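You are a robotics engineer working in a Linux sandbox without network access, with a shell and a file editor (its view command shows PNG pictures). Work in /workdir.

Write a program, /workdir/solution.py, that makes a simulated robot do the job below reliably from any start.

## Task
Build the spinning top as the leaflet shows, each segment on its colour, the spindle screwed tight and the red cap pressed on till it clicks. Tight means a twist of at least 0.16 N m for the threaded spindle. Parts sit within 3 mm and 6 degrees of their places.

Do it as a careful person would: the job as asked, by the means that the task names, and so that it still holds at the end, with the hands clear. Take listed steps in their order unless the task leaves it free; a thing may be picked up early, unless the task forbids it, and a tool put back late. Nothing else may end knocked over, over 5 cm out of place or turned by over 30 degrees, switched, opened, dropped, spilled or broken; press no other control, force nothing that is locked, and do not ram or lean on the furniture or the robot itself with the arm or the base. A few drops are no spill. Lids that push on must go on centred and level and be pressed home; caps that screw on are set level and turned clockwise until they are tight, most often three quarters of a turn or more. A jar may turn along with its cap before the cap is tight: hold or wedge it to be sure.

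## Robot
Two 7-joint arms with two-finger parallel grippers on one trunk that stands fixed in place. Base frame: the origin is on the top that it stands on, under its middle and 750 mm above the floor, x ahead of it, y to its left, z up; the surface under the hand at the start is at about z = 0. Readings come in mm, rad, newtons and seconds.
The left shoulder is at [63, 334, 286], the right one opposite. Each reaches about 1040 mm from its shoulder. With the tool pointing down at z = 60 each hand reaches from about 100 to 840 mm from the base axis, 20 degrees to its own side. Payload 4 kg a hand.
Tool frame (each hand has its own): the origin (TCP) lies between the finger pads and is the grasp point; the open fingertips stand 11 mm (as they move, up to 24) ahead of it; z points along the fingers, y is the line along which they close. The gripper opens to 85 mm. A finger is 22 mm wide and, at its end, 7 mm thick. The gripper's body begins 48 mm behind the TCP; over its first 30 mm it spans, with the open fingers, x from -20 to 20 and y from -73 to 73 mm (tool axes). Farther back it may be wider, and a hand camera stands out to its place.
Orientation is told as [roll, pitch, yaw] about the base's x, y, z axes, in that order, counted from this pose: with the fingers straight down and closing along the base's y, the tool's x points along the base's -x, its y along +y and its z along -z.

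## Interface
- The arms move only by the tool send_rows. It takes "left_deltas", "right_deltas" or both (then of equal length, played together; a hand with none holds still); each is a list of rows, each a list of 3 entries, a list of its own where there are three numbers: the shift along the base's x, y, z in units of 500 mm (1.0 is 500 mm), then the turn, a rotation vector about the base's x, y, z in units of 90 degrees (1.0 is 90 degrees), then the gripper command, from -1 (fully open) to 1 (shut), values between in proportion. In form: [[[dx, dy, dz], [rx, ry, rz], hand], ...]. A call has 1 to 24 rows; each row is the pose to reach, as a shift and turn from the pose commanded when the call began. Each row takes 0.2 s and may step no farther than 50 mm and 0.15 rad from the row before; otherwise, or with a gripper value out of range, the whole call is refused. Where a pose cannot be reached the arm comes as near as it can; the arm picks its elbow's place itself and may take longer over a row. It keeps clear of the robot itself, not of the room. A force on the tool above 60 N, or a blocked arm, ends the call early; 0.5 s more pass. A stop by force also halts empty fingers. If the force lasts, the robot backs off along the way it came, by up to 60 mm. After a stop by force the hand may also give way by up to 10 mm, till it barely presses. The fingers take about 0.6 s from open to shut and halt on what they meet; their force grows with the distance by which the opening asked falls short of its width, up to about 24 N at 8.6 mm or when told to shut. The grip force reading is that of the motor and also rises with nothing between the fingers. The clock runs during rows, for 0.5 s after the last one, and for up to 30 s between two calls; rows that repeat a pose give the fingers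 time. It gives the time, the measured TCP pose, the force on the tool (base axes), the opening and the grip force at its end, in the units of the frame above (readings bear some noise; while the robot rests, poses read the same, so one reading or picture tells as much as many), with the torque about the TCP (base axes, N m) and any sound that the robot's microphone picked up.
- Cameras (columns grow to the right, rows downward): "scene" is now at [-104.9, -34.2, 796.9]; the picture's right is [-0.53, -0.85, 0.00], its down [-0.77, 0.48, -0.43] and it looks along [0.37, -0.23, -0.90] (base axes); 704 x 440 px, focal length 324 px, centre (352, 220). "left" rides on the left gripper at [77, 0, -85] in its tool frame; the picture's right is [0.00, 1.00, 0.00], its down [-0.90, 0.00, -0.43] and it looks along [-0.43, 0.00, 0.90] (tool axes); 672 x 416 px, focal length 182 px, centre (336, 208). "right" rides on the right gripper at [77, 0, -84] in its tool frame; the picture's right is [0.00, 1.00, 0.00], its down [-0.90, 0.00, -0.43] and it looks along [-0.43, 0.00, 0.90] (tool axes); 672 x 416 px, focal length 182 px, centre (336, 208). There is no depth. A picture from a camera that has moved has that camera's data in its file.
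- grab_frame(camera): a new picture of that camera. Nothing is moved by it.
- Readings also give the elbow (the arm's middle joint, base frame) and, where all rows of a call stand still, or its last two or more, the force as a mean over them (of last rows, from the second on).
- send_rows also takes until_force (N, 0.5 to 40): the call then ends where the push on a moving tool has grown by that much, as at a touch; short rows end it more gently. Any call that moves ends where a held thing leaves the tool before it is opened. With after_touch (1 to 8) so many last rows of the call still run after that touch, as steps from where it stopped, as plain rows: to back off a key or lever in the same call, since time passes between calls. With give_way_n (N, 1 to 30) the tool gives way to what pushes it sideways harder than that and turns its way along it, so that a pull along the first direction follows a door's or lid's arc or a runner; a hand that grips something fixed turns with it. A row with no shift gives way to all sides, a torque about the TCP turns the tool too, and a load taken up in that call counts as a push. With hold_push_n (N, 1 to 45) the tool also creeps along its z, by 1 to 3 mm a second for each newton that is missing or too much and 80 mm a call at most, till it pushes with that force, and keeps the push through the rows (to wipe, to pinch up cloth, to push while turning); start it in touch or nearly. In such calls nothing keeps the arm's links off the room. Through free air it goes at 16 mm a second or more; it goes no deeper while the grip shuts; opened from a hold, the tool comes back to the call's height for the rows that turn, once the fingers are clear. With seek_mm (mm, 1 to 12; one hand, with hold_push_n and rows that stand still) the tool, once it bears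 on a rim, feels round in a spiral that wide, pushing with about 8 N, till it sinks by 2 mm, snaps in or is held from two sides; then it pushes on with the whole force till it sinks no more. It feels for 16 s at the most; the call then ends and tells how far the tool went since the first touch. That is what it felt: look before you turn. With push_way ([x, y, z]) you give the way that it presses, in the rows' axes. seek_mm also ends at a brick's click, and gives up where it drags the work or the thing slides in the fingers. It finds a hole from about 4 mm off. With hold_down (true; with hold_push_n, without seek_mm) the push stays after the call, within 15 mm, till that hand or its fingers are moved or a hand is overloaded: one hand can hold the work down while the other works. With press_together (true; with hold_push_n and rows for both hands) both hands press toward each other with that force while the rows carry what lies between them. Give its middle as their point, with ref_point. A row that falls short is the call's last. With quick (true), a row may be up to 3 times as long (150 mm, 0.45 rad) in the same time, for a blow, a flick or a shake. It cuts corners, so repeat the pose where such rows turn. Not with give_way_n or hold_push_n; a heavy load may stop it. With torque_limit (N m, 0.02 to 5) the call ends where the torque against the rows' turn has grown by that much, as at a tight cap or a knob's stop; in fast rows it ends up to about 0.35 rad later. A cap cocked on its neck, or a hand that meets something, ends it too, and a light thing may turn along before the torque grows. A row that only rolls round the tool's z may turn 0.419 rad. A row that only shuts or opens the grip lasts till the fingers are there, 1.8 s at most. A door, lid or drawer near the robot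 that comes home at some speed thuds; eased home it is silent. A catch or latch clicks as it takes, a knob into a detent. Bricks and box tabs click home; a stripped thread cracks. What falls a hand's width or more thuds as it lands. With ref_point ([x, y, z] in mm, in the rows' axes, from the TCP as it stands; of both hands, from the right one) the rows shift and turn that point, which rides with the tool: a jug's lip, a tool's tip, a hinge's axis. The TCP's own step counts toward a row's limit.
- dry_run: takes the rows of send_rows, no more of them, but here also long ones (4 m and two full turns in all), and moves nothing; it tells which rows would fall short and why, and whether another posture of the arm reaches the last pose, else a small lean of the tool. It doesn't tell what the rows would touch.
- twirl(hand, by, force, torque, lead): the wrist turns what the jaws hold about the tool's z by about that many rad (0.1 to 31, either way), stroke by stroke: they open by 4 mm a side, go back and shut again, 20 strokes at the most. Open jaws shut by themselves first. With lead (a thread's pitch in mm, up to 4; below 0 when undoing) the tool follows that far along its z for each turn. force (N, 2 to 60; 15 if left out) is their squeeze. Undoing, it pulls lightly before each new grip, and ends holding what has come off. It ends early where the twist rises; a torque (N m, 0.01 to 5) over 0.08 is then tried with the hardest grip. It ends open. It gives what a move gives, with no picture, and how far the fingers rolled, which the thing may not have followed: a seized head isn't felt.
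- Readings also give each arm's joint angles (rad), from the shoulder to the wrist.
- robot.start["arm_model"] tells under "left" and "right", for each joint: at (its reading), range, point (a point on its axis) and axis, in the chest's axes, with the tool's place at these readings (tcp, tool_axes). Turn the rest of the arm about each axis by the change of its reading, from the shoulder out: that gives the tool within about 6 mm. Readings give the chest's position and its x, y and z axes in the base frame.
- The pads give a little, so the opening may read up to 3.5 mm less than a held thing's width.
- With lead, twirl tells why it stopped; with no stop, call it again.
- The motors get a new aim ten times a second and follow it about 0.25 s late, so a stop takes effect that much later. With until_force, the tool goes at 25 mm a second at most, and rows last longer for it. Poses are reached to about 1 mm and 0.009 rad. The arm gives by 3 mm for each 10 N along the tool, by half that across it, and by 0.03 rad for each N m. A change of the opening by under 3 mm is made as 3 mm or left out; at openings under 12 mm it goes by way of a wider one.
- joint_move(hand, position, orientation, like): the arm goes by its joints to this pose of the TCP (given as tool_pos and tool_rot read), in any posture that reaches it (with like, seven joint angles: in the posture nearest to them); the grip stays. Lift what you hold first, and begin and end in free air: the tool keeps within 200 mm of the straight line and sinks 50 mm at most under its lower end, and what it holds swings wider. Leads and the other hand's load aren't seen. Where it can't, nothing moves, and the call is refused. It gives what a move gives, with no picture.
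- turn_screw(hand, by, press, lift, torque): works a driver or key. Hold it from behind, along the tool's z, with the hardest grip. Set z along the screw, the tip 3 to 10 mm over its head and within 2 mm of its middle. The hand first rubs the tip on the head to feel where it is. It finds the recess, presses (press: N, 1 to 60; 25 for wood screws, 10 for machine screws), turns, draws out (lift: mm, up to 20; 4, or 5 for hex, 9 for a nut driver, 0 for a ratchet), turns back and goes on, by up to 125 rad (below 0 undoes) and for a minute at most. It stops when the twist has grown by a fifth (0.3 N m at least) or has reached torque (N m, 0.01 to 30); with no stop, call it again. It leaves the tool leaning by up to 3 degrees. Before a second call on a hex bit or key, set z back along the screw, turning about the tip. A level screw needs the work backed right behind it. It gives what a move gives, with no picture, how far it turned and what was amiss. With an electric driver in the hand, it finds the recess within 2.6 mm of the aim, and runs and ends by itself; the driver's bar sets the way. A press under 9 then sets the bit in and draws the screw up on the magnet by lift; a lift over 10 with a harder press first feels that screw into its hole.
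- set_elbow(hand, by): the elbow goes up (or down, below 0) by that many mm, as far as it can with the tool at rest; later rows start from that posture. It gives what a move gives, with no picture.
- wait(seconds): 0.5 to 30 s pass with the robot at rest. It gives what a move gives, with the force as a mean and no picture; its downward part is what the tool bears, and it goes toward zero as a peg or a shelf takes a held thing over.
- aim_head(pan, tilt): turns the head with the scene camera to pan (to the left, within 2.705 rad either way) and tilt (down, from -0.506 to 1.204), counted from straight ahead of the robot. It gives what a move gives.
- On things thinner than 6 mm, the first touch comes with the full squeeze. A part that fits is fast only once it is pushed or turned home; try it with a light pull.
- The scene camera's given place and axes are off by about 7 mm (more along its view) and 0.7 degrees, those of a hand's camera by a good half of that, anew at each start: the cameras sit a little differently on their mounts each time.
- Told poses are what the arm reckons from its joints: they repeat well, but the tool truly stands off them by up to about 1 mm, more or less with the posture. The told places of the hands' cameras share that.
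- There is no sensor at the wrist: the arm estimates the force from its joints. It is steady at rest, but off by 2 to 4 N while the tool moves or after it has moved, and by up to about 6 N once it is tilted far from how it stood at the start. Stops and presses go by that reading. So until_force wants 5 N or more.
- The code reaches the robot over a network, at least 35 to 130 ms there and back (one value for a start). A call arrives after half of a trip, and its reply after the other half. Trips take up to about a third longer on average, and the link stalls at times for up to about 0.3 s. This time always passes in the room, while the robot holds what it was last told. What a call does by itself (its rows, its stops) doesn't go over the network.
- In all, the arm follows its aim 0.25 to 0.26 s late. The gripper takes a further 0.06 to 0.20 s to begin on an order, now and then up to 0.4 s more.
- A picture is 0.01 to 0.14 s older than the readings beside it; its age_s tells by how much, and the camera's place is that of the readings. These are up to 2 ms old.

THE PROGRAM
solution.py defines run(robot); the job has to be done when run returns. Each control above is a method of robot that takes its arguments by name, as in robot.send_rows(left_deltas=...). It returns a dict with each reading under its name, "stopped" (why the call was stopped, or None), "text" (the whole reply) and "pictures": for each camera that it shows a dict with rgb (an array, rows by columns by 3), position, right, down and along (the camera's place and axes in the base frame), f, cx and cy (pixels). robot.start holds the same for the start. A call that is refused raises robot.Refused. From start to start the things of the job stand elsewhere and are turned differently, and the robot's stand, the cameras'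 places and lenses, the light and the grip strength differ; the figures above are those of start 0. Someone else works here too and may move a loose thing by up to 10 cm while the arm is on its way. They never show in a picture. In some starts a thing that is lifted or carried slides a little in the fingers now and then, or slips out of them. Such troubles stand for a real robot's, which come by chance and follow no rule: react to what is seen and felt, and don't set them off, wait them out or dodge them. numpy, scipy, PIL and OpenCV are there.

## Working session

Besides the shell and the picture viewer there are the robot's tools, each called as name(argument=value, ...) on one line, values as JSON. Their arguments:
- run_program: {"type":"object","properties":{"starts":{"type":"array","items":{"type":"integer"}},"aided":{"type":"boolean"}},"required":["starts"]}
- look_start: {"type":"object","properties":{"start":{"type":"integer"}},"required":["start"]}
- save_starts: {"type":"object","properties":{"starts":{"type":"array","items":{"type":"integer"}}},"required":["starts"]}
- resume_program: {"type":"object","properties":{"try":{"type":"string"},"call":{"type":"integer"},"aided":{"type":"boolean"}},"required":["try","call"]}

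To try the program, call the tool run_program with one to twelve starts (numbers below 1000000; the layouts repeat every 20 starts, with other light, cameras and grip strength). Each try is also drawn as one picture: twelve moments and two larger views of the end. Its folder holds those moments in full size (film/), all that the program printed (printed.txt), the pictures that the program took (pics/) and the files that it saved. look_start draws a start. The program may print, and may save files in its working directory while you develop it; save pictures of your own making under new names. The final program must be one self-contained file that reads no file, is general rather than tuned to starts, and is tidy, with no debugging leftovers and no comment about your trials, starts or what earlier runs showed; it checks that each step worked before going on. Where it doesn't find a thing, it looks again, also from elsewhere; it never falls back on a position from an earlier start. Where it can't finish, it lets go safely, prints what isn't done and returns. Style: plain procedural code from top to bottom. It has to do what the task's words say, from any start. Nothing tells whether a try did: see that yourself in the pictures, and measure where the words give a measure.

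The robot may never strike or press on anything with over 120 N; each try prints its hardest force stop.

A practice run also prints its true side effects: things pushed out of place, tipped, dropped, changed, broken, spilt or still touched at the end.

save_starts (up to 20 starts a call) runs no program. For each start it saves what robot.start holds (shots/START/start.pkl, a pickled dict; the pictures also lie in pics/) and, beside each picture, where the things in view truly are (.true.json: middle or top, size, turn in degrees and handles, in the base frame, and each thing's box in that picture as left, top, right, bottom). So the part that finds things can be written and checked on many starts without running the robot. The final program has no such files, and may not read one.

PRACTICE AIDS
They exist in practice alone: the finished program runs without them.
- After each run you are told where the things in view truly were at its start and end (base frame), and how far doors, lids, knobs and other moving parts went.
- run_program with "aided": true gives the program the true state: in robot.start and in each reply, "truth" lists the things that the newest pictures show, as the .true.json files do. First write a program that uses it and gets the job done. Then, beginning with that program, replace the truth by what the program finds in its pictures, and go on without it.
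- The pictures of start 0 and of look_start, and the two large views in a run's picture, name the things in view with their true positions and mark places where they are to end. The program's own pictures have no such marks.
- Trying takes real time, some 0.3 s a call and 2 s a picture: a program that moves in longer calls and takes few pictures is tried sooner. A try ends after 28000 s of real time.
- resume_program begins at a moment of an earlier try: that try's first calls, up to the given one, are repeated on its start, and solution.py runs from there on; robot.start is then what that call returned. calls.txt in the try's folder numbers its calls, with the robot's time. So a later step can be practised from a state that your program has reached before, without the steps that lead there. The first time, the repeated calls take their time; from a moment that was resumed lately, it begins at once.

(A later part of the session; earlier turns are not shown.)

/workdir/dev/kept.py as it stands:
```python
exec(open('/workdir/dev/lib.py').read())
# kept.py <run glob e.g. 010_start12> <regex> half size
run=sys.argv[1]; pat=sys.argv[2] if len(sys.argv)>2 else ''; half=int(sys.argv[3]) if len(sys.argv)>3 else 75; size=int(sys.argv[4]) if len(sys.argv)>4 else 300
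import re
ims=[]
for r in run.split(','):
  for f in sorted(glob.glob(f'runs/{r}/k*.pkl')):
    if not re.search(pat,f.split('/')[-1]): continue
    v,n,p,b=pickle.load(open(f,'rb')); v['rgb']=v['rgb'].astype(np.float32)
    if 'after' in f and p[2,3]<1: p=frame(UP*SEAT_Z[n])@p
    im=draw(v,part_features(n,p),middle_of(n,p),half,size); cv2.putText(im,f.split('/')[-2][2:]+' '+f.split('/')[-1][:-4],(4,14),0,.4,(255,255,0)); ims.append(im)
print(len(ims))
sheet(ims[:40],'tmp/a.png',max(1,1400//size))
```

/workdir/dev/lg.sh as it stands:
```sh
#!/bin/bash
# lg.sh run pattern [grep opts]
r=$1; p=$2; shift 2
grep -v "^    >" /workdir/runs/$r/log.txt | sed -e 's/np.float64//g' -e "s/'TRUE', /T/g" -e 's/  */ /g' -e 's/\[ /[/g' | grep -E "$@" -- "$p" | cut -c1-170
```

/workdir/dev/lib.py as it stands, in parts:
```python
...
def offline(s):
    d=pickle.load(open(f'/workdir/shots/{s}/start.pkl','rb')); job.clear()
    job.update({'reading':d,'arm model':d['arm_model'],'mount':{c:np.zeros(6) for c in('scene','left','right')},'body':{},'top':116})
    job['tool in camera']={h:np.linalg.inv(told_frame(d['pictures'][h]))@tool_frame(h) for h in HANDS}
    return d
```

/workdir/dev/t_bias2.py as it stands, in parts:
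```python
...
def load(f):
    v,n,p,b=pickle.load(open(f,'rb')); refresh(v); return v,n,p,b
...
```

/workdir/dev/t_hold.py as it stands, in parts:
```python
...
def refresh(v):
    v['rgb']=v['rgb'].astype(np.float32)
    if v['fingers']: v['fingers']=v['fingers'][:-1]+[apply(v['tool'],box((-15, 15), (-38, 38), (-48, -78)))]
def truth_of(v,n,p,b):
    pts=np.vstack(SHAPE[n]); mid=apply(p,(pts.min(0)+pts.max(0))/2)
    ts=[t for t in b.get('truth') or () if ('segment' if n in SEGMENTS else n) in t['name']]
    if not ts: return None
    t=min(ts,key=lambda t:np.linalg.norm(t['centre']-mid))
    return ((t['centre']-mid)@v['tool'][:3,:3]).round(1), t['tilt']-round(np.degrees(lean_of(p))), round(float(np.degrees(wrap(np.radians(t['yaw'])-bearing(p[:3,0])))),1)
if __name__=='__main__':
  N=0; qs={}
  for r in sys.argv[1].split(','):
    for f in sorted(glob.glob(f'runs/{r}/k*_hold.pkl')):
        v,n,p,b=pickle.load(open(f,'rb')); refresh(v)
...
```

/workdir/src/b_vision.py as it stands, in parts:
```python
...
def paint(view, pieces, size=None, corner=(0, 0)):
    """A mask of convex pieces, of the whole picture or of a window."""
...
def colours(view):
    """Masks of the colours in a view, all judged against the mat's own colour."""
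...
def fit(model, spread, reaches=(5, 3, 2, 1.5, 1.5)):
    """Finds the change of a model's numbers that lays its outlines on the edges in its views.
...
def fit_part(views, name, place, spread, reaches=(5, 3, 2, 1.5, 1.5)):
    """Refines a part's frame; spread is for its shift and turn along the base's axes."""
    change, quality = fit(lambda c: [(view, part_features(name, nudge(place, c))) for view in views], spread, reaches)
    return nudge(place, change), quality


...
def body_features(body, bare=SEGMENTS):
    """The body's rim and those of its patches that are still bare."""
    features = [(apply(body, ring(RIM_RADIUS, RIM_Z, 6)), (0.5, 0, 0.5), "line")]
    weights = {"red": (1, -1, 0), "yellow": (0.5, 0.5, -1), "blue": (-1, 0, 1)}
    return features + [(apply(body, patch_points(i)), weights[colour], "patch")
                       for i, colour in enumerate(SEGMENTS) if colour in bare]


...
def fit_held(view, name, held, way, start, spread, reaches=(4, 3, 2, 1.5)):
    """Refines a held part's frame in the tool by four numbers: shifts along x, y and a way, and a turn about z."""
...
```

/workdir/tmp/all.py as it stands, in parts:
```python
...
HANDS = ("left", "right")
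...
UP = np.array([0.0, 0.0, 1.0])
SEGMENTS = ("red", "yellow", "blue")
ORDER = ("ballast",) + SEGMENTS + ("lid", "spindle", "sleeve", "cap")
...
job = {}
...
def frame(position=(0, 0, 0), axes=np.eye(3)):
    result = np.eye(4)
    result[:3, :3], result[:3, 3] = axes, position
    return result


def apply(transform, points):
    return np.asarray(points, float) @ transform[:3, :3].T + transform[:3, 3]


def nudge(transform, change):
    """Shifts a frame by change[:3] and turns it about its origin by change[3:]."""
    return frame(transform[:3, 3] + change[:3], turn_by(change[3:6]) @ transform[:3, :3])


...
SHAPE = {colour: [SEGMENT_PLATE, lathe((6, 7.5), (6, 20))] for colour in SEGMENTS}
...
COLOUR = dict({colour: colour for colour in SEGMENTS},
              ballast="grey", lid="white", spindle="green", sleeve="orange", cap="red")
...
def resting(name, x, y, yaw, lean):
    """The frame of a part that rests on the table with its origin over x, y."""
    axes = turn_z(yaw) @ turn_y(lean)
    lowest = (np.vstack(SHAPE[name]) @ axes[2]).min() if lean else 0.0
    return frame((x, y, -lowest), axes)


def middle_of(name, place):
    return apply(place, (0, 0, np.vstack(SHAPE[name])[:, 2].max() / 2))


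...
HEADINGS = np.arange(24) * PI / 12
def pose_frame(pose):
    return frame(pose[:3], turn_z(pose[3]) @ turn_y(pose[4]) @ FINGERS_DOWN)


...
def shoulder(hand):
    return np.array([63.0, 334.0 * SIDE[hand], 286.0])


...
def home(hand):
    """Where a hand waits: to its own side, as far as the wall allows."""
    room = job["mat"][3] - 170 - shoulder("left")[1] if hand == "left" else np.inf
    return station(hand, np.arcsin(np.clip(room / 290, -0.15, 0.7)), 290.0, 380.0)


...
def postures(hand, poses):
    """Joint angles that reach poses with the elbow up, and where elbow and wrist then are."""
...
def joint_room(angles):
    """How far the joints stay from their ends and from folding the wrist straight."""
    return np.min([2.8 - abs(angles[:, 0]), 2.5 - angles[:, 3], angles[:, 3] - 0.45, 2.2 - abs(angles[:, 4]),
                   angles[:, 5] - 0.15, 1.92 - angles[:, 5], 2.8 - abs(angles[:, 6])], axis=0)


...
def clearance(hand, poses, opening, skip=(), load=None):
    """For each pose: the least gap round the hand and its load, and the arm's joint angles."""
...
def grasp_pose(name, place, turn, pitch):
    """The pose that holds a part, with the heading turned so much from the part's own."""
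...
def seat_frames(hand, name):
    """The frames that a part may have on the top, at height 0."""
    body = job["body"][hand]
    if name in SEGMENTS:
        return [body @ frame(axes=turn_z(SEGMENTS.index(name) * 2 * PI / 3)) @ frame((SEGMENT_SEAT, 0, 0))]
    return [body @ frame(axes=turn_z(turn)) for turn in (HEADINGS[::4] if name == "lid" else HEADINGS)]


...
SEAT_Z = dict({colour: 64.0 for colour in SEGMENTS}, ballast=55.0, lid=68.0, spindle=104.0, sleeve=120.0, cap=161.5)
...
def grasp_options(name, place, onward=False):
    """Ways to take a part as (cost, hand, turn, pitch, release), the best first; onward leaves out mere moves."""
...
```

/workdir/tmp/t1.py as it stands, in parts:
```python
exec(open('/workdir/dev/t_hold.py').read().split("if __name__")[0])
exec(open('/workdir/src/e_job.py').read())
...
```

```bash
cd /workdir; dev/lg.sh 018_start13 'lid right 0 0' -A24 | tail -16 | cut -c1-130; echo; dev/lg.sh 018_start13 'SETBACK no way' -B6 -m1; echo; dev/lg.sh 018_start14 'SETBACK the cap slipped' -B6 -A16; echo; dev/lg.sh 018_start10 'SETBACK the red' -B16 -A14 | cut -c1-130
```

```text
 seek None
 down [292.21 -90.45 70.66] [-4.5 -3.8 8.9] None 24.7 382.9
 down [292.21 -90.35 70.66] [-2.5 0.2 -0.5] and): the force on the tool changed by as muc 24.7 384.1
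 hold 24.7 0.43 0.89 [0. -0. 1.7] [0. 0. 0.] 385.3 (T[-1.6, -0.2, 2.3], 0, -119.7) 
 over [-0.06 0.07 55.48] 387.3
 down [293.06 -90.05 70.76] [-3.2 -0.2 3.1] hand): the force on the tool changed by as mu 24.7 391.8
 down [293.06 -90.05 70.76] [-2.8 -0.3 3.6] and): the force on the tool changed by as muc 24.7 392.9
 seek stopped in row 2 (right hand): it sank and bears again, or is held from two sides; the commanded pose is now the measured on
 down [292. -90.28 71.26] [0.8 0.1 1.8] and): it sank and bears again, or is held fro 24.7 399.8
 down [292.05 -90.2 70.86] [0.4 -0.2 2.6] and): the force on the tool changed by as muc 24.7 400.9
 hold 24.7 0.42 0.89 [-0. -0. 1.6] [0. 0. 0.] 402.1 (T[-1.6, -1.5, 2.5], 0, -120.5) 
 over [-0.5 -0.02 56.08] 406.3
 down [293.08 -90.05 71.06] [-1.4 1.4 2. ] hand): the force on the tool changed by as mu 24.7 410.8
 down [293.08 -90.15 70.96] [-1.7 -0.1 1.7] and): the force on the tool changed by as muc 24.7 411.9
 seek stopped in row 2 (right hand): it sank and bears again, or is held from two sides; the commanded pose is now the measured on
 down [291.65 -90.76 71.16] [1.3 0.2 1.3] and): it sank and bears again, or is held fro 24.7 418.7

 start [293.5 -90.6 138.6 -3.93 0. ] [1.136, 0.576, 0.112, 1.646, -0.072, 0.922, -0.216]
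 twirl None 16.4 [293.1 -90.1 135.9 -1.48 -0.01] [0.445, 0.867, -1.098, 1.63, 0.822, 1.161, 2.88] [(84.0, 141.0), (-91.0, 62.0)]
 twirl None 32.8 [293.3 -89. 133.8 -1.49 -0. ] [0.456, 0.869, -1.086, 1.625, 0.817, 1.166, 2.89] [(-136.0, 139.0), (-94.0, 63.0)]
 twirl the twist at the wrist rose to the torque asked for 38.4 [292.9 -90. 132.5 0.7 -0.01] [0.881, 0.613, -0.291, 1.639, 0.222, 0.925, 1.183] [(-81.0, 138.0), (-94.0, 6
 twirl the twist at the wrist rose to the torque asked for 38.8 [292.5 -88.9 132.2 -4.39 -0. ] [1.072, 0.586, 0.012, 1.651, -0.003, 0.908, 0.19] [(-81.0, 138.0), (-93.0, 
 after [0.14 0.14 0. ] 0.95 (T[293.0, -90.0, 138.0], -81.0, 0)
SETBACK no way to the sleeve was found 816.9

 after [0.47 0.37 0. ] 0.53 (T[294.0, 110.0, 139.0], 20.0, 0)
plan cap right 60 0 fit [495.65, -175.28, 27.02, 1.05, 0.0]
 measure cap [([492.73, -167.89, 0.0], 0, 0, 1.14), ([492.73, -167.84, 0.0], 0, 0, 1.13)] 667.7 (T[491.0, -169.0, 11.0], 142.0, 0)
 closer [0.34 0.45] 0.85 (T[491.0, -169.0, 11.0], 142.0, 0)
 gripped 25.5 28.8 [2.6 1. 2.1]
 held [-0.21 0.15 27.09] 1.0 (T[1.6, 1.0, -0.6], 0, 141.0)
SETBACK the cap slipped out of the fingers 680.1
 lost cap [array([336.4 , -149.3 , 194.8 , -3.82, 0. ])] 680.1
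 rests [('end cap', [340.0, -370.0, 12.0], 122.0, 146)]
plan cap right 135 0 fit [346.1, -380.35, 27.02, 2.31, 0.0]
 measure cap [([346.23, -366.51, 20.21], -149, 146, 1.36), ([346.63, -367.79, 20.21], -174, 146, 1.35)] 696.3 (T[340.0, -370.0, 12.0], 122.0, 146)
plan cap right 180 4 60 [343.21, -368.31, 27.23, 0.54, 0.07]
 measure cap [([346.97, -367.15, 20.21], -155, 146, 1.45), ([346.93, -367.12, 20.21], -155, 146, 1.44)] 705.7 (T[340.0, -370.0, 12.0], 122.0, 146)
 closer [0.48 -0.5 ] 0.8 (T[340.0, -370.0, 12.0], 122.0, 146)
 gripped 25.5 29.2 [1.7 -0.1 4.1]
 held [-3.83 -0.06 7.31] 0.65 (T[1.9, 0.7, -0.3], 146, 101.8)
 aside [477.44 -187.81 23.25 5.24 1.05]
 hold 25.5 1.00 1.00 [-0.5 -0. 0.3] [-0. 0. -0.] 735.2 (T[0.1, -0.8, -0.4], 90, -178.3) 
 down [-0.54 0.01 -1.55] [6.1 1.2 2.2] False
plan cap right 180 -20 70 [467.7, -172.04, 28.84, -1.05, -0.35]
 measure cap [([480.82, -177.01, 0.0], 0, 0, 0.89), ([474.42, -166.61, 12.8], -59, 90, 0.76)] 749.2 (T[476.0, -171.0, 13.0], 31.0, 90)
plan cap right 0 0 fit [480.82, -177.01, 27.02, -4.19, 0.0]
 measure cap [([481.93, -178.8, 12.8], -240, 90, 1.0), ([474.07, -164.78, 12.8], -61, 90, 0.74)] 761.6 (T[476.0, -171.0, 13.0], 31.0, 90)

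 measure red [([291.84, 256.92, 0.0], -2, 0, 1.25), ([291.84, 256.91, 0.0], -2, 0, 1.25)] 178.7 (T[294.0, 258.0, 10.0], -1.0, 0)
 closer [-0.01 0.27] 0.96 (T[294.0, 258.0, 10.0], -1.0, 0)
 gripped 12.2 27.2 [0.6 2.2 1.2]
 held [-1.87 -1.37 33.9 ] 0.94 (T[-2.3, -1.1, -0.0], 0, 0.8)
 hold 12.2 0.93 0.94 [-0. 0. 0.] [-0. 0. -0.] 190.2 (T[-1.2, 2.5, 1.7], 1, 0.2) 
 over [-0.4 -0.43 20.3 ] 194.7
 down [144.42 -16.31 75.09] [-1.6 0.3 0.9] and): the force on the tool changed by as muc 12.2 196.6
 down [144.22 -16.11 73.79] [-0.6 1.7 0.5] and): the force on the tool changed by as muc 12.2 197.7
 hold 12.2 0.61 0.70 [-0. 0.1 2.2] [-0. 0. -2.] 199.0 (T[-0.4, 2.8, 0.6], 6, 3.1) SLID
 over [-0.64 1.23 20.27] 204.3
 down [143.55 -14.56 71.06] [-1.9 0.7 0.7] and): the force on the tool changed by as muc 12.2 206.4
 down [143.77 -14.4 70.96] [-1.5 0.2 -0.4] and): the force on the tool changed by as muc 12.2 207.6
 hold 12.2 0.67 0.72 [-0. 0. 0.7] [-0. -0. -1.] 208.8 (T[-0.0, 3.5, -2.1], 7, 2.5) 
 over [0.15 -0.65 20.28] 212.5
 down [144.26 -15.96 71.08] [-0.3 1.6 2.8] and): the force on the tool changed by as muc 12.2 214.6
 down [143.93 -15.84 70.58] [-2. 2.8 0.4] and): the force on the tool changed by as muc 12.2 216.0
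SETBACK the red does not go down into its seat 217.2
 aside [434.66 -312.81 36.18 5.5 0. ]
 hold 12.2 0.19 0.80 [0. 0. 0.] [0. -0. -4.] 229.5 (T[4.4, 0.6, -2.5], 7, 5.5) SLID
 down [0.54 0.11 -0.9 ] [0.1 2.2 3.2] False
 rests [(' segment', [432.0, -308.0, 10.0], 124.0, 0), (' segment', [132.0, 235.0, 10.0], -70.0, 0), (' segment', [203.0, 102.0, 1
plan red right 0 0 fit [428.86, -317.62, 34.0, -4.28, 0.0]
 measure red [([436.26, -313.35, 0.0], -237, 0, 1.25), ([436.2, -313.38, 0.0], -237, 0, 1.25)] 254.7 (T[432.0, -308.0, 10.0], 124.
 closer [-0.35 -0.09] 1.0 (T[432.0, -308.0, 10.0], 124.0, 0)
 gripped 12.2 26.8 [-0.8 -0.5 2. ]
 held [-2.34 -1. 33.34] 1.0 (T[-2.1, 1.0, -0.0], 0, 0.6)
 hold 12.2 0.90 0.91 [0. -0. -0.4] [0. 0. -0.] 271.4 (T[0.4, -1.1, 0.2], 0, 0.3) 
 over [-0.23 -0.03 19.77] 276.1
 down [143.96 -16.24 64.56] [-1.8 1.1 2.3] and): the force on the tool changed by as muc 12.2 278.5
 after [0.33 -1.32 0. ] 0.84 (T[144.0, -20.0, 74.0], -90.0, 0)
plan yellow right 197 0 fit [134.81, 239.19, 34.0, 2.06, 0.0]
```

```bash
cd /workdir; cat > dev/t_body.py <<'E'
exec(open('/workdir/dev/t_hold.py').read().split("if __name__")[0])
D=[]
for r in sorted(glob.glob('runs/'+sys.argv[1])):
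  out=[]
  for f in sorted(glob.glob(f'{r}/k*_hold.pkl')):
    v,n,p,b=pickle.load(open(f,'rb')); refresh(v)
    if n not in ORDER[:5] or np.linalg.norm((p-b['body'][v['camera']])[:2,3])>40 or p[2,3]<100: continue
    body=b['body'][v['camera']]
    v['fingers']=v['fingers']+[apply(p,q) for q in SHAPE[n]]
    bare=SEGMENTS[max(0,ORDER.index(n)-1):]
    ch,q=fit(lambda c:[(v,body_features(nudge(body,c),bare))],(2,2,0,0,0,.04),(4,3,2,1.5))
    t=[t for t in b['truth'] if 'body' in t['name']]
    tt=truth_of(v,n,p,b)
    d=ch[:3]@v['tool'][:3,:3]
    e=(np.array(t[0]['centre'])-body[:3,3]-ch[:3])*(1,1,0)@v['tool'][:3,:3] if t else np.zeros(3)
    print(f[9:-9].ljust(22),v['camera'][0],d[:2].round(1),round(np.degrees(ch[5]),1),round(q,2),'| true body-fit',e[:2].round(1),'true part-est',tt and tt[0][:2], 'rel err new',tt and (tt[0]-e)[:2].round(1),'old',tt and (tt[0]-e-d)[:2].round(1)) if len(sys.argv)>2 else 0
    if tt is not None and abs(tt[1])<2 and t: D.append(np.r_[ORDER.index(n),(tt[0]-e)[:2],(tt[0]-e-d)[:2],q,d[:2],np.degrees(ch[5])])
D=np.array(D)
for k in range(5):
    x=D[D[:,0]==k]; print(ORDER[k],len(x),'mean',x.mean(0)[1:],'sd',x.std(0)[1:],'minq',x[:,5].min().round(2))
E
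python3 dev/t_body.py '018_start10' v; python3 dev/t_body.py '01[678]_*'
```

```text
start10/k04_ballast    r [0.4 0.7] -0.2 0.84 | true body-fit [-0.4 -2.3] true part-est [-0.6 -1.6] rel err new [-0.2  0.7] old [-0.6 -0.1]
start10/k12_red        r [-0.  -1.8] 0.2 0.92 | true body-fit [-0.8  3.1] true part-est [-1.2  2.5] rel err new [-0.4 -0.6] old [-0.4  1.2]
start10/k13_red        r [ 0.  -1.9] 0.1 0.96 | true body-fit [-0.8  3.2] true part-est [-0.4  2.8] rel err new [ 0.4 -0.4] old [0.4 1.5]
start10/k14_red        r [ 0.  -1.9] -0.0 0.99 | true body-fit [-0.8  3.3] true part-est [-0.   3.5] rel err new [0.8 0.2] old [0.8 2.2]
start10/k19_red        r [-0.1  0.4] 0.0 0.9 | true body-fit [ 0.5 -1.9] true part-est [ 0.4 -1.1] rel err new [-0.1  0.8] old [0.  0.4]
start10/k24_yellow     r [ 0.7 -0.5] -0.0 0.99 | true body-fit [-1.5 -0.9] true part-est [-1.2 -2.6] rel err new [ 0.3 -1.7] old [-0.5 -1.3]
start10/k25_yellow     r [ 0.8 -0.6] 0.0 0.95 | true body-fit [-1.5 -0.8] true part-est [-1.  -2.6] rel err new [ 0.5 -1.8] old [-0.3 -1.3]
start10/k30_blue       r [ 0.9 -0.7] -0.0 0.98 | true body-fit [-2.3  1.1] true part-est [-1.4  1.4] rel err new [0.9 0.3] old [0.1 1. ]
start10/k38_lid        r [0.  0.3] 0.1 1.0 | true body-fit [ 0.4 -1.8] true part-est [ 0.1 -2.9] rel err new [-0.3 -1.1] old [-0.3 -1.4]
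ballast 1 mean [-0.22  0.66 -0.57 -0.08  0.84  0.36  0.73 -0.19] sd [0. 0. 0. 0. 0. 0. 0. 0.] minq 0.84
red 2 mean [-0.25  0.11 -0.19  0.79  0.91 -0.07 -0.68  0.1 ] sd [0.17 0.68 0.21 0.41 0.01 0.05 1.09 0.06] minq 0.9
yellow 1 mean [ 0.3  -1.74 -0.45 -1.27  0.99  0.75 -0.47 -0.04] sd [0. 0. 0. 0. 0. 0. 0. 0.] minq 0.99
blue 1 mean [ 0.93  0.31  0.07  0.99  0.98  0.86 -0.67 -0.02] sd [0. 0. 0. 0. 0. 0. 0. 0.] minq 0.98
lid 1 mean [-0.26 -1.11 -0.27 -1.42  1.    0.01  0.31  0.11] sd [0. 0. 0. 0. 0. 0. 0. 0.] minq 1.0
ballast 25 mean [ 0.11 -0.04  0.02 -0.08  0.94  0.09  0.04  0.03] sd [0.48 0.39 0.5  0.38 0.04 0.23 0.23 0.09] minq 0.84
red 20 mean [ 0.34  0.06  0.3   0.12  0.97  0.04 -0.06  0.04] sd [0.51 0.44 0.58 0.51 0.03 0.19 0.43 0.11] minq 0.9
yellow 19 mean [ 0.1  -0.39  0.09 -0.4   0.97  0.02  0.01 -0.01] sd [0.68 0.99 0.65 0.96 0.03 0.27 0.2  0.07] minq 0.9
blue 19 mean [ 0.89 -0.05  0.78  0.02  0.97  0.11 -0.08 -0.02] sd [0.46 0.47 0.51 0.56 0.02 0.24 0.28 0.13] minq 0.92
lid 21 mean [ 0.25 -0.35  0.02 -0.2   0.65  0.23 -0.16  0.07] sd [0.77 1.11 0.5  0.8  0.42 0.47 0.77 0.14] minq 0.0
```

```bash
cd /workdir; cat > dev/t_gy.py <<'E'
exec(open('/workdir/dev/t_hold.py').read().split("if __name__")[0])
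R={}
for r in sorted(glob.glob('runs/'+sys.argv[1])):
  out={'left':[],'right':[]}
  for f in sorted(glob.glob(f'{r}/k*_grip.pkl')):
    v,n,p,b=pickle.load(open(f,'rb')); refresh(v)
    held=np.linalg.inv(v['tool'])@p; held[1,3]=0
    s,q=fit_held(v,n,held,UP,np.zeros(4),(0.3,2,0,0),(3,2,1.5,1.5))
    if q>.4: out[v['camera']].append((n,s[1,3]))
  for h,o in out.items():
    if o: print(r[9:],h[0],' '.join('%s%+.1f'%(n[:3],y) for n,y in o))
    m=np.median([y for n,y in o]) if len(o)>3 else None
    if m is not None:
      for n,y in o: R.setdefault(n,[]).append(y-m)
for n,x in R.items(): print(n,len(x),np.mean(x).round(2),np.std(x).round(2))
E
python3 dev/t_gy.py '01[78]_*'
```

```text
start11 l yel-1.1 blu+0.7 lid+0.7 sle+0.7
start11 r bal+0.2 red+0.1 spi-0.6 spi+0.3 spi+0.7 spi+0.3 spi+0.5 spi+0.1 cap+0.2
start2 l bal-0.2 red-0.4 red-0.2 spi-1.2 spi-0.1 spi-0.1 spi-0.0 spi-0.1 spi-0.4
start2 r bal+0.9 yel+0.9 yel+1.3 yel+1.1 blu+1.2 lid+0.1
start8 l red+0.1 red-0.3 yel-0.2 lid+0.5 cap-0.1 cap-0.1
start8 r bal+1.0 bal+1.0 bal+1.4 bal+0.5 blu+1.0 spi+0.8 spi+1.1 spi+1.5 sle+1.2
start9 l blu-0.2 lid+0.5 spi-0.1 sle-0.2 cap-0.3
start9 r bal+0.8 red+0.8 yel+0.6 spi+0.9 spi+0.7
start10 l spi-0.4 spi-0.5 sle-0.5 cap-0.4
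start10 r bal-1.1 red-1.4 red-1.0 yel+0.1 blu-0.8 lid-0.9
start12 l bal-0.1 red-0.4 yel-0.4 lid-0.9 spi-0.3 sle-0.5 cap-0.4
start12 r blu+1.4 spi+1.3
start13 l bal-0.5 bal-0.4 red-0.1 blu-0.4 spi-0.8 spi-0.7
start13 r bal-0.0 yel-0.2 lid-0.1 lid+0.2 lid-0.2 spi-0.5
start14 l yel-0.3
start14 r bal+0.1 red+0.2 blu+0.0 lid-0.1 spi-0.3 spi+0.2 sle+0.1 cap+0.1 cap-0.1
start15 l red+0.1 red-0.1 yel-0.1 sle+0.1
start15 r bal+1.1 blu+1.0 lid+1.2 spi+1.2 spi+1.2
start16 l yel+0.3 sle+0.4 cap+0.5
start16 r bal-1.3 bal-1.5 red-1.0 red-1.4 blu-1.6 lid-0.7 spi-1.7 spi-1.2
yellow 10 -0.09 0.66
blue 9 -0.0 0.13
lid 12 0.06 0.46
sleeve 7 0.02 0.08
ballast 17 -0.0 0.18
red 15 0.0 0.22
spindle 30 -0.05 0.32
cap 8 -0.03 0.07
```

```bash
cd /workdir; ls runs/018_start14 | grep cap | head -12 | tr '\n' ' '; python3 dev/kept.py 018_start14 'k(4[4-9]|5[0-9])_cap_measure' 60 230; dev/lg.sh 018_start14 'plan cap right 180 -20 70' -A12 -m1
```

```text
k40_cap_measure.pkl k41_cap_measure.pkl k42_cap_grip.pkl k43_cap_measure.pkl k44_cap_measure.pkl k45_cap_measure.pkl k46_cap_grip.pkl k47_cap_hold.pkl k48_cap_measure.pkl k49_cap_measure.pkl k50_cap_measure.pkl k51_cap_measure.pkl 14
plan cap right 180 -20 70 [467.7, -172.04, 28.84, -1.05, -0.35]
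 measure cap [([480.82, -177.01, 0.0], 0, 0, 0.89), ([474.42, -166.61, 12.8], -59, 90, 0.76)] 749.2 (T[476.0, -171.0, 13.0], 31.0, 90)
plan cap right 0 0 fit [480.82, -177.01, 27.02, -4.19, 0.0]
 measure cap [([481.93, -178.8, 12.8], -240, 90, 1.0), ([474.07, -164.78, 12.8], -61, 90, 0.74)] 761.6 (T[476.0, -171.0, 13.0], 31.0, 90)
plan cap right 180 -20 70 [475.02, -166.82, 28.84, -1.05, -0.35]
 measure cap [([480.09, -177.11, 0.0], 0, 0, 0.84), ([482.03, -179.68, 12.8], -238, 90, 0.76)] 773.6 (T[476.0, -171.0, 13.0], 31.0, 90)
plan cap right 0 0 fit [480.09, -177.11, 27.02, -4.19, 0.0]
 measure cap [([481.94, -178.87, 12.8], -241, 90, 1.0), ([476.8, -169.75, 0.0], 0, 0, 0.73)] 783.3 (T[476.0, -171.0, 13.0], 31.0, 90)
plan cap right 180 -20 70 [475.17, -166.81, 28.84, -1.06, -0.35]
 measure cap [([480.38, -177.1, 0.0], 0, 0, 0.79), ([482.26, -179.62, 12.8], -240, 90, 0.79)] 795.2 (T[476.0, -171.0, 13.0], 31.0, 90)
plan cap right 0 0 fit [480.38, -177.1, 27.02, -4.2, 0.0]
 measure cap [([482.05, -179.12, 12.8], -239, 90, 0.98), ([473.62, -165.3, 12.8], -59, 90, 0.75)] 804.9 (T[476.0, -171.0, 13.0], 31.0, 90)
SETBACK the cap does not stay in its place 804.9
```

View /workdir/tmp/a.png

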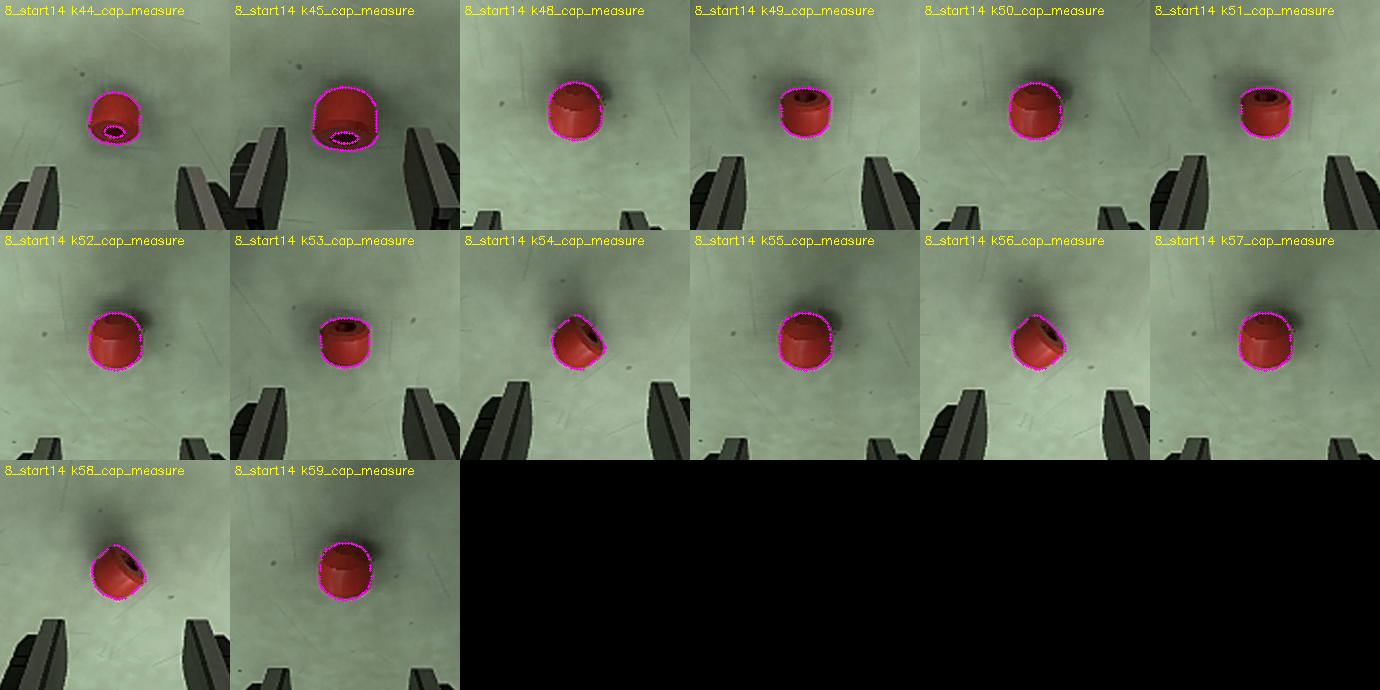

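```bash
cd /workdir; cat dev/t_plan.py; cat > tmp/t2.py <<'E'
exec(open('/workdir/dev/lib.py').read())
exec(open('/workdir/src/e_job.py').read())
import glob
f=sorted(glob.glob('runs/018_start13/k*.pkl'))[-1]
v,n,p,b=pickle.load(open(f,'rb')); offline(13); job.update(b)
job.update(things={'sleeve':resting('sleeve',97,-402,0,0),'cap':resting('cap',259,-282,0,0)},hands=list(HANDS),failed=[])
def fake(hand):
    a,e,w=postures(hand,[home(hand)]); t=pose_frame(home(hand)); s=shoulder(hand)
    return [(s*(1,1,0),s,50),(s,e[0],68),(e[0],w[0],60),(w[0],apply(t,(0,0,-80)),58)]
job['parked']={h:fake(h) for h in HANDS}
pl=job['things']['sleeve']
print(job['mat'],grasp_options('sleeve',pl)[:5])
for p in (20,30,38,45,50,55,60):
  for sgn in (1,-1):
    poses=np.array([grasp_pose('sleeve',pl,t,sgn*np.radians(p)) for t in HEADINGS])
    g,a=clearance('right',poses,38,('sleeve',)); r=joint_room(a); i=np.argmax(np.minimum(g/100,r))
    print(sgn*p,i*15,g[i].round(),r[i].round(2),a[i])
E
python3 tmp/t2.py
```

```text
import sys,json,pickle,time
exec(''.join(open(f'src/{n}.py').read() for n in('a_geometry','b_vision','c_plan','d_motion')))
np.set_printoptions(precision=1,suppress=True,linewidth=200)
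TN={'ballast weight':'ballast','dome lid':'lid','threaded spindle':'spindle','grip sleeve':'sleeve','end cap':'cap'}
def setpose(d,hand,pose):
    T=pose_frame(pose); d[hand+'_tool_pos']=list(pose[:3]); d[hand+'_tool_rot']=Rotation.from_matrix(T[:3,:3]@FINGERS_DOWN).as_euler('xyz'); d[hand+'_joint angles']=postures(hand,[pose])[0][0]
def setup(s):
    d=pickle.load(open(f'shots/{s}/start.pkl','rb')); T={}
    for c in ['scene','left','right']:
        for t in json.load(open(f'shots/{s}/pics/000_{c}.true.json'))['things']: T[(t['name'],tuple(t['centre']))]=t
    job.clear(); job.update({'reading':d,'arm model':d['arm_model'],'mount':{c:np.zeros(6) for c in('scene','left','right')},'body':{},'top':116,'things':{},'hands':HANDS,'parked':{}})
    v=view_of(d['pictures']['scene'],'scene'); job['mat']=find_mat(v); job['leaflet']=find_leaflet(v); segs=list(SEGMENTS)
    for t in T.values():
        x,y,_=t['centre']; yaw=np.radians(t['yaw'])
        if t['name']=='spinning top body': job['body']={c:frame((x,y,0),turn_z(yaw)) for c in job['mount']}
        elif t['name']=='colour segment': job['things'][segs.pop(0)]=resting('red',x-4.7*np.cos(yaw),y-4.7*np.sin(yaw),yaw,0)
        elif t['name']=='threaded spindle':
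            k=find_part(v,'spindle') if job.update(body=job['body'] or {'scene':frame((293,10,0))}) is None else 0
            job['things']['spindle']=k[0][1]
        elif t['name'] in TN: job['things'][TN[t['name']]]=resting(TN[t['name']],x,y,yaw,0)
    for h in HANDS: setpose(d,h,home(h)); job['parked'][h]=arm_capsules(h)
    return d
import os
def why(h,a,b,op,skip,L):
    print(h,a[:3],np.degrees(a[3:]),b[:3],np.degrees(b[3:]))
    global clearance
    c0=clearance
    def c(hand,poses,*k):
        g,an=c0(hand,poses,*k); r=joint_room(an)
        print('   n',len(poses),'gap',g.min().round(),g.argmin(),'room',r.min().round(2),r.argmin(),an[r.argmin()].round(2).tolist(),'jump',abs(np.diff(an[:,6])).max().round(2)); return g,an
    clearance=c; next(routes(h,a,b,op,skip,L),None); clearance=c0
if __name__=='__main__':
  for s in map(int,sys.argv[1:] or range(20)):
    d=setup(s); out=[]; t0=time.time()
    for n in ORDER:
        if n not in job['things']: continue
        for step in range(4):
            pl=job['things'][n]; w=grip_of(n,pl)[0]; o=next(grasp_plans(n,pl),None)
            if o is None: out.append(f'{n}:NONE{pl[:2,3]}'); break
            h,turn,pitch,pur=o; g=grasp_pose(n,pl,turn,pitch)
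            held=np.linalg.inv(pose_frame(g))@pl; L=load_points(n,held); ok2=True
            if pur=='fit':
                seat=easy_seats(h,n,held)[0][1]; goal=raised(pose_of(seat@np.linalg.inv(held)),job['top']+15-SEAT_Z[n])
                ok2=next(routes(h,raised(g,50),goal,w,(n,),L),None) is not None
            else:
                sp=spare_places(h,n,held,raised(g,40),release_pitch(pl,turn,pitch,pur),w)[0]
                job['things'][n]=set_down(n,pose_frame(sp)@held)
            out.append(f"{n[:3]}:{h[0]}{'' if pur=='fit' else pur+str(round(np.degrees(pitch)))+str(sp[:2].round())}"+('' if ok2 else ' NOROUTE2'))
            if pur=='fit': break
        job['things'].pop(n); job['top']=max(job['top'],SEAT_Z[n]+np.vstack(SHAPE[n])[:,2].max())
    print(s,job['body']['scene'][:2,3],f'{time.time()-t0:.0f}s',' | '.join(out))
[ -48.39  741.61 -694.45  575.55] []
20 240 -28.0 -0.27 [-1.7   0.57  0.    2.77 -0.83  0.18 -2.69]
-20 120 12.0 -0.2 [-1.07  0.55  0.    2.7   0.04  0.24 -0.01]
30 225 -19.0 -0.17 [-1.99  0.67  0.    2.67 -0.55  0.35 -2.94]
-30 120 12.0 -0.04 [-1.07  0.64  0.    2.54  0.02  0.48 -0.  ]
38 210 -16.0 -0.16 [-2.26  0.77  0.    2.61 -0.51  0.45 -2.96]
-38 120 13.0 0.08 [-1.06  0.74  0.    2.42  0.02  0.64 -0.  ]
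45 30 -19.0 -0.19 [0.2  0.86 0.   2.54 0.45 0.55 2.99]
-45 120 13.0 0.18 [-1.06  0.82  0.    2.32  0.01  0.78 -0.  ]
50 30 -18.0 -0.22 [0.22 0.92 0.   2.47 0.39 0.64 3.02]
-50 120 7.0 0.25 [-1.06  0.89  0.    2.25  0.01  0.87 -0.  ]
55 195 -24.0 -0.21 [-2.59  0.99  0.    2.44 -0.37  0.69 -3.01]
-55 45 -5.0 0.18 [-2.11  0.97  0.    2.32 -0.27  0.82  0.05]
60 195 -22.0 -0.23 [-2.61  1.06  0.    2.37 -0.34  0.77 -3.03]
-60 30 -17.0 0.19 [-2.36  1.04  0.    2.31 -0.3   0.84  0.07]
```

```bash
cd /workdir; cat > dev/t_seat.py <<'E'
exec(open('/workdir/dev/t_hold.py').read().split("if __name__")[0])
P={};N={}
for r in sorted(glob.glob('runs/'+sys.argv[1])):
  for f in sorted(glob.glob(f'{r}/k*_after.pkl')):
    v,n,p,b=pickle.load(open(f,'rb')); refresh(v); job.clear(); job.update(b)
    for m,D in ((n,P),)+(((ORDER[ORDER.index(n)+1],N),) if n!='cap' else ()):
        seat=frame(UP*SEAT_Z[m])@seat_frames(v['camera'],m)[0]
        pl,q=fit_part([v],m,seat,(1,1,0,0,0,0.02*(m in SEGMENTS+('lid',))),(3,2,1.5,1.5))
        inner=np.vstack(SHAPE[m]); c=middle_of(m,seat)
        mask=paint(v,[apply(seat,x) for x in SHAPE[m]])>0; mask&=paint(v,v['fingers'])==0
        col=colours(v).get(COLOUR[m]); share=col[mask].mean() if col is not None and mask.any() else -1
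        D.setdefault(m,[]).append((q,np.linalg.norm((pl-seat)[:2,3]),share))
for m in ORDER:
    for t,D in (('pos',P),('neg',N)):
        if m in D: x=np.array(D[m]); print(m.ljust(8),t,len(x),'q',np.percentile(x[:,0],(0,10,50,90,100)),'off',np.percentile(x[:,1],(50,100)),'colour',np.percentile(x[:,2],(0,50,100)))
E
python3 dev/t_seat.py '01[678]_*'; python3 dev/kept.py 018_start12 'after' 110 340
```

```text
ballast  pos 18 q [0.7  0.74 0.88 0.91 0.92] off [0.87 1.56] colour [0.92 0.95 0.98]
red      pos 18 q [0.55 0.72 0.82 0.84 0.86] off [1.12 2.19] colour [0.89 0.92 0.94]
red      neg 18 q [0.48 0.5  0.56 0.65 0.67] off [2.03 2.63] colour [0.19 0.23 0.28]
yellow   pos 18 q [0.44 0.67 0.84 0.9  0.93] off [0.43 2.  ] colour [0.83 0.87 0.91]
yellow   neg 18 q [0.   0.17 0.44 0.56 0.56] off [1.2  1.97] colour [0.14 0.17 0.27]
blue     pos 18 q [0.52 0.64 0.74 0.8  0.85] off [1.21 1.79] colour [0.84 0.87 0.89]
blue     neg 18 q [0.32 0.4  0.52 0.59 0.66] off [1.42 1.87] colour [0.08 0.15 0.24]
lid      pos 18 q [0.71 0.79 0.86 0.9  0.91] off [0.58 0.86] colour [-1. -1. -1.]
lid      neg 18 q [0.1  0.13 0.23 0.3  0.35] off [0.6  1.04] colour [-1. -1. -1.]
spindle  pos 17 q [0.11 0.17 0.79 0.95 1.  ] off [0.4  0.89] colour [0.25 0.77 0.85]
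spindle  neg 18 q [0.07 0.08 0.16 0.25 0.32] off [0.79 1.68] colour [0. 0. 0.]
sleeve   pos 16 q [0.   0.   0.33 0.64 0.66] off [0.37 0.96] colour [0.   0.38 0.63]
sleeve   neg 17 q [0.   0.   0.2  0.35 0.46] off [0.56 1.1 ] colour [0.   0.   0.01]
cap      pos 7 q [0.69 0.71 0.78 0.84 0.84] off [0.42 0.8 ] colour [0.88 0.89 0.91]
cap      neg 16 q [0.   0.   0.05 0.21 0.22] off [0.72 1.06] colour [0.   0.   0.05]
8
```

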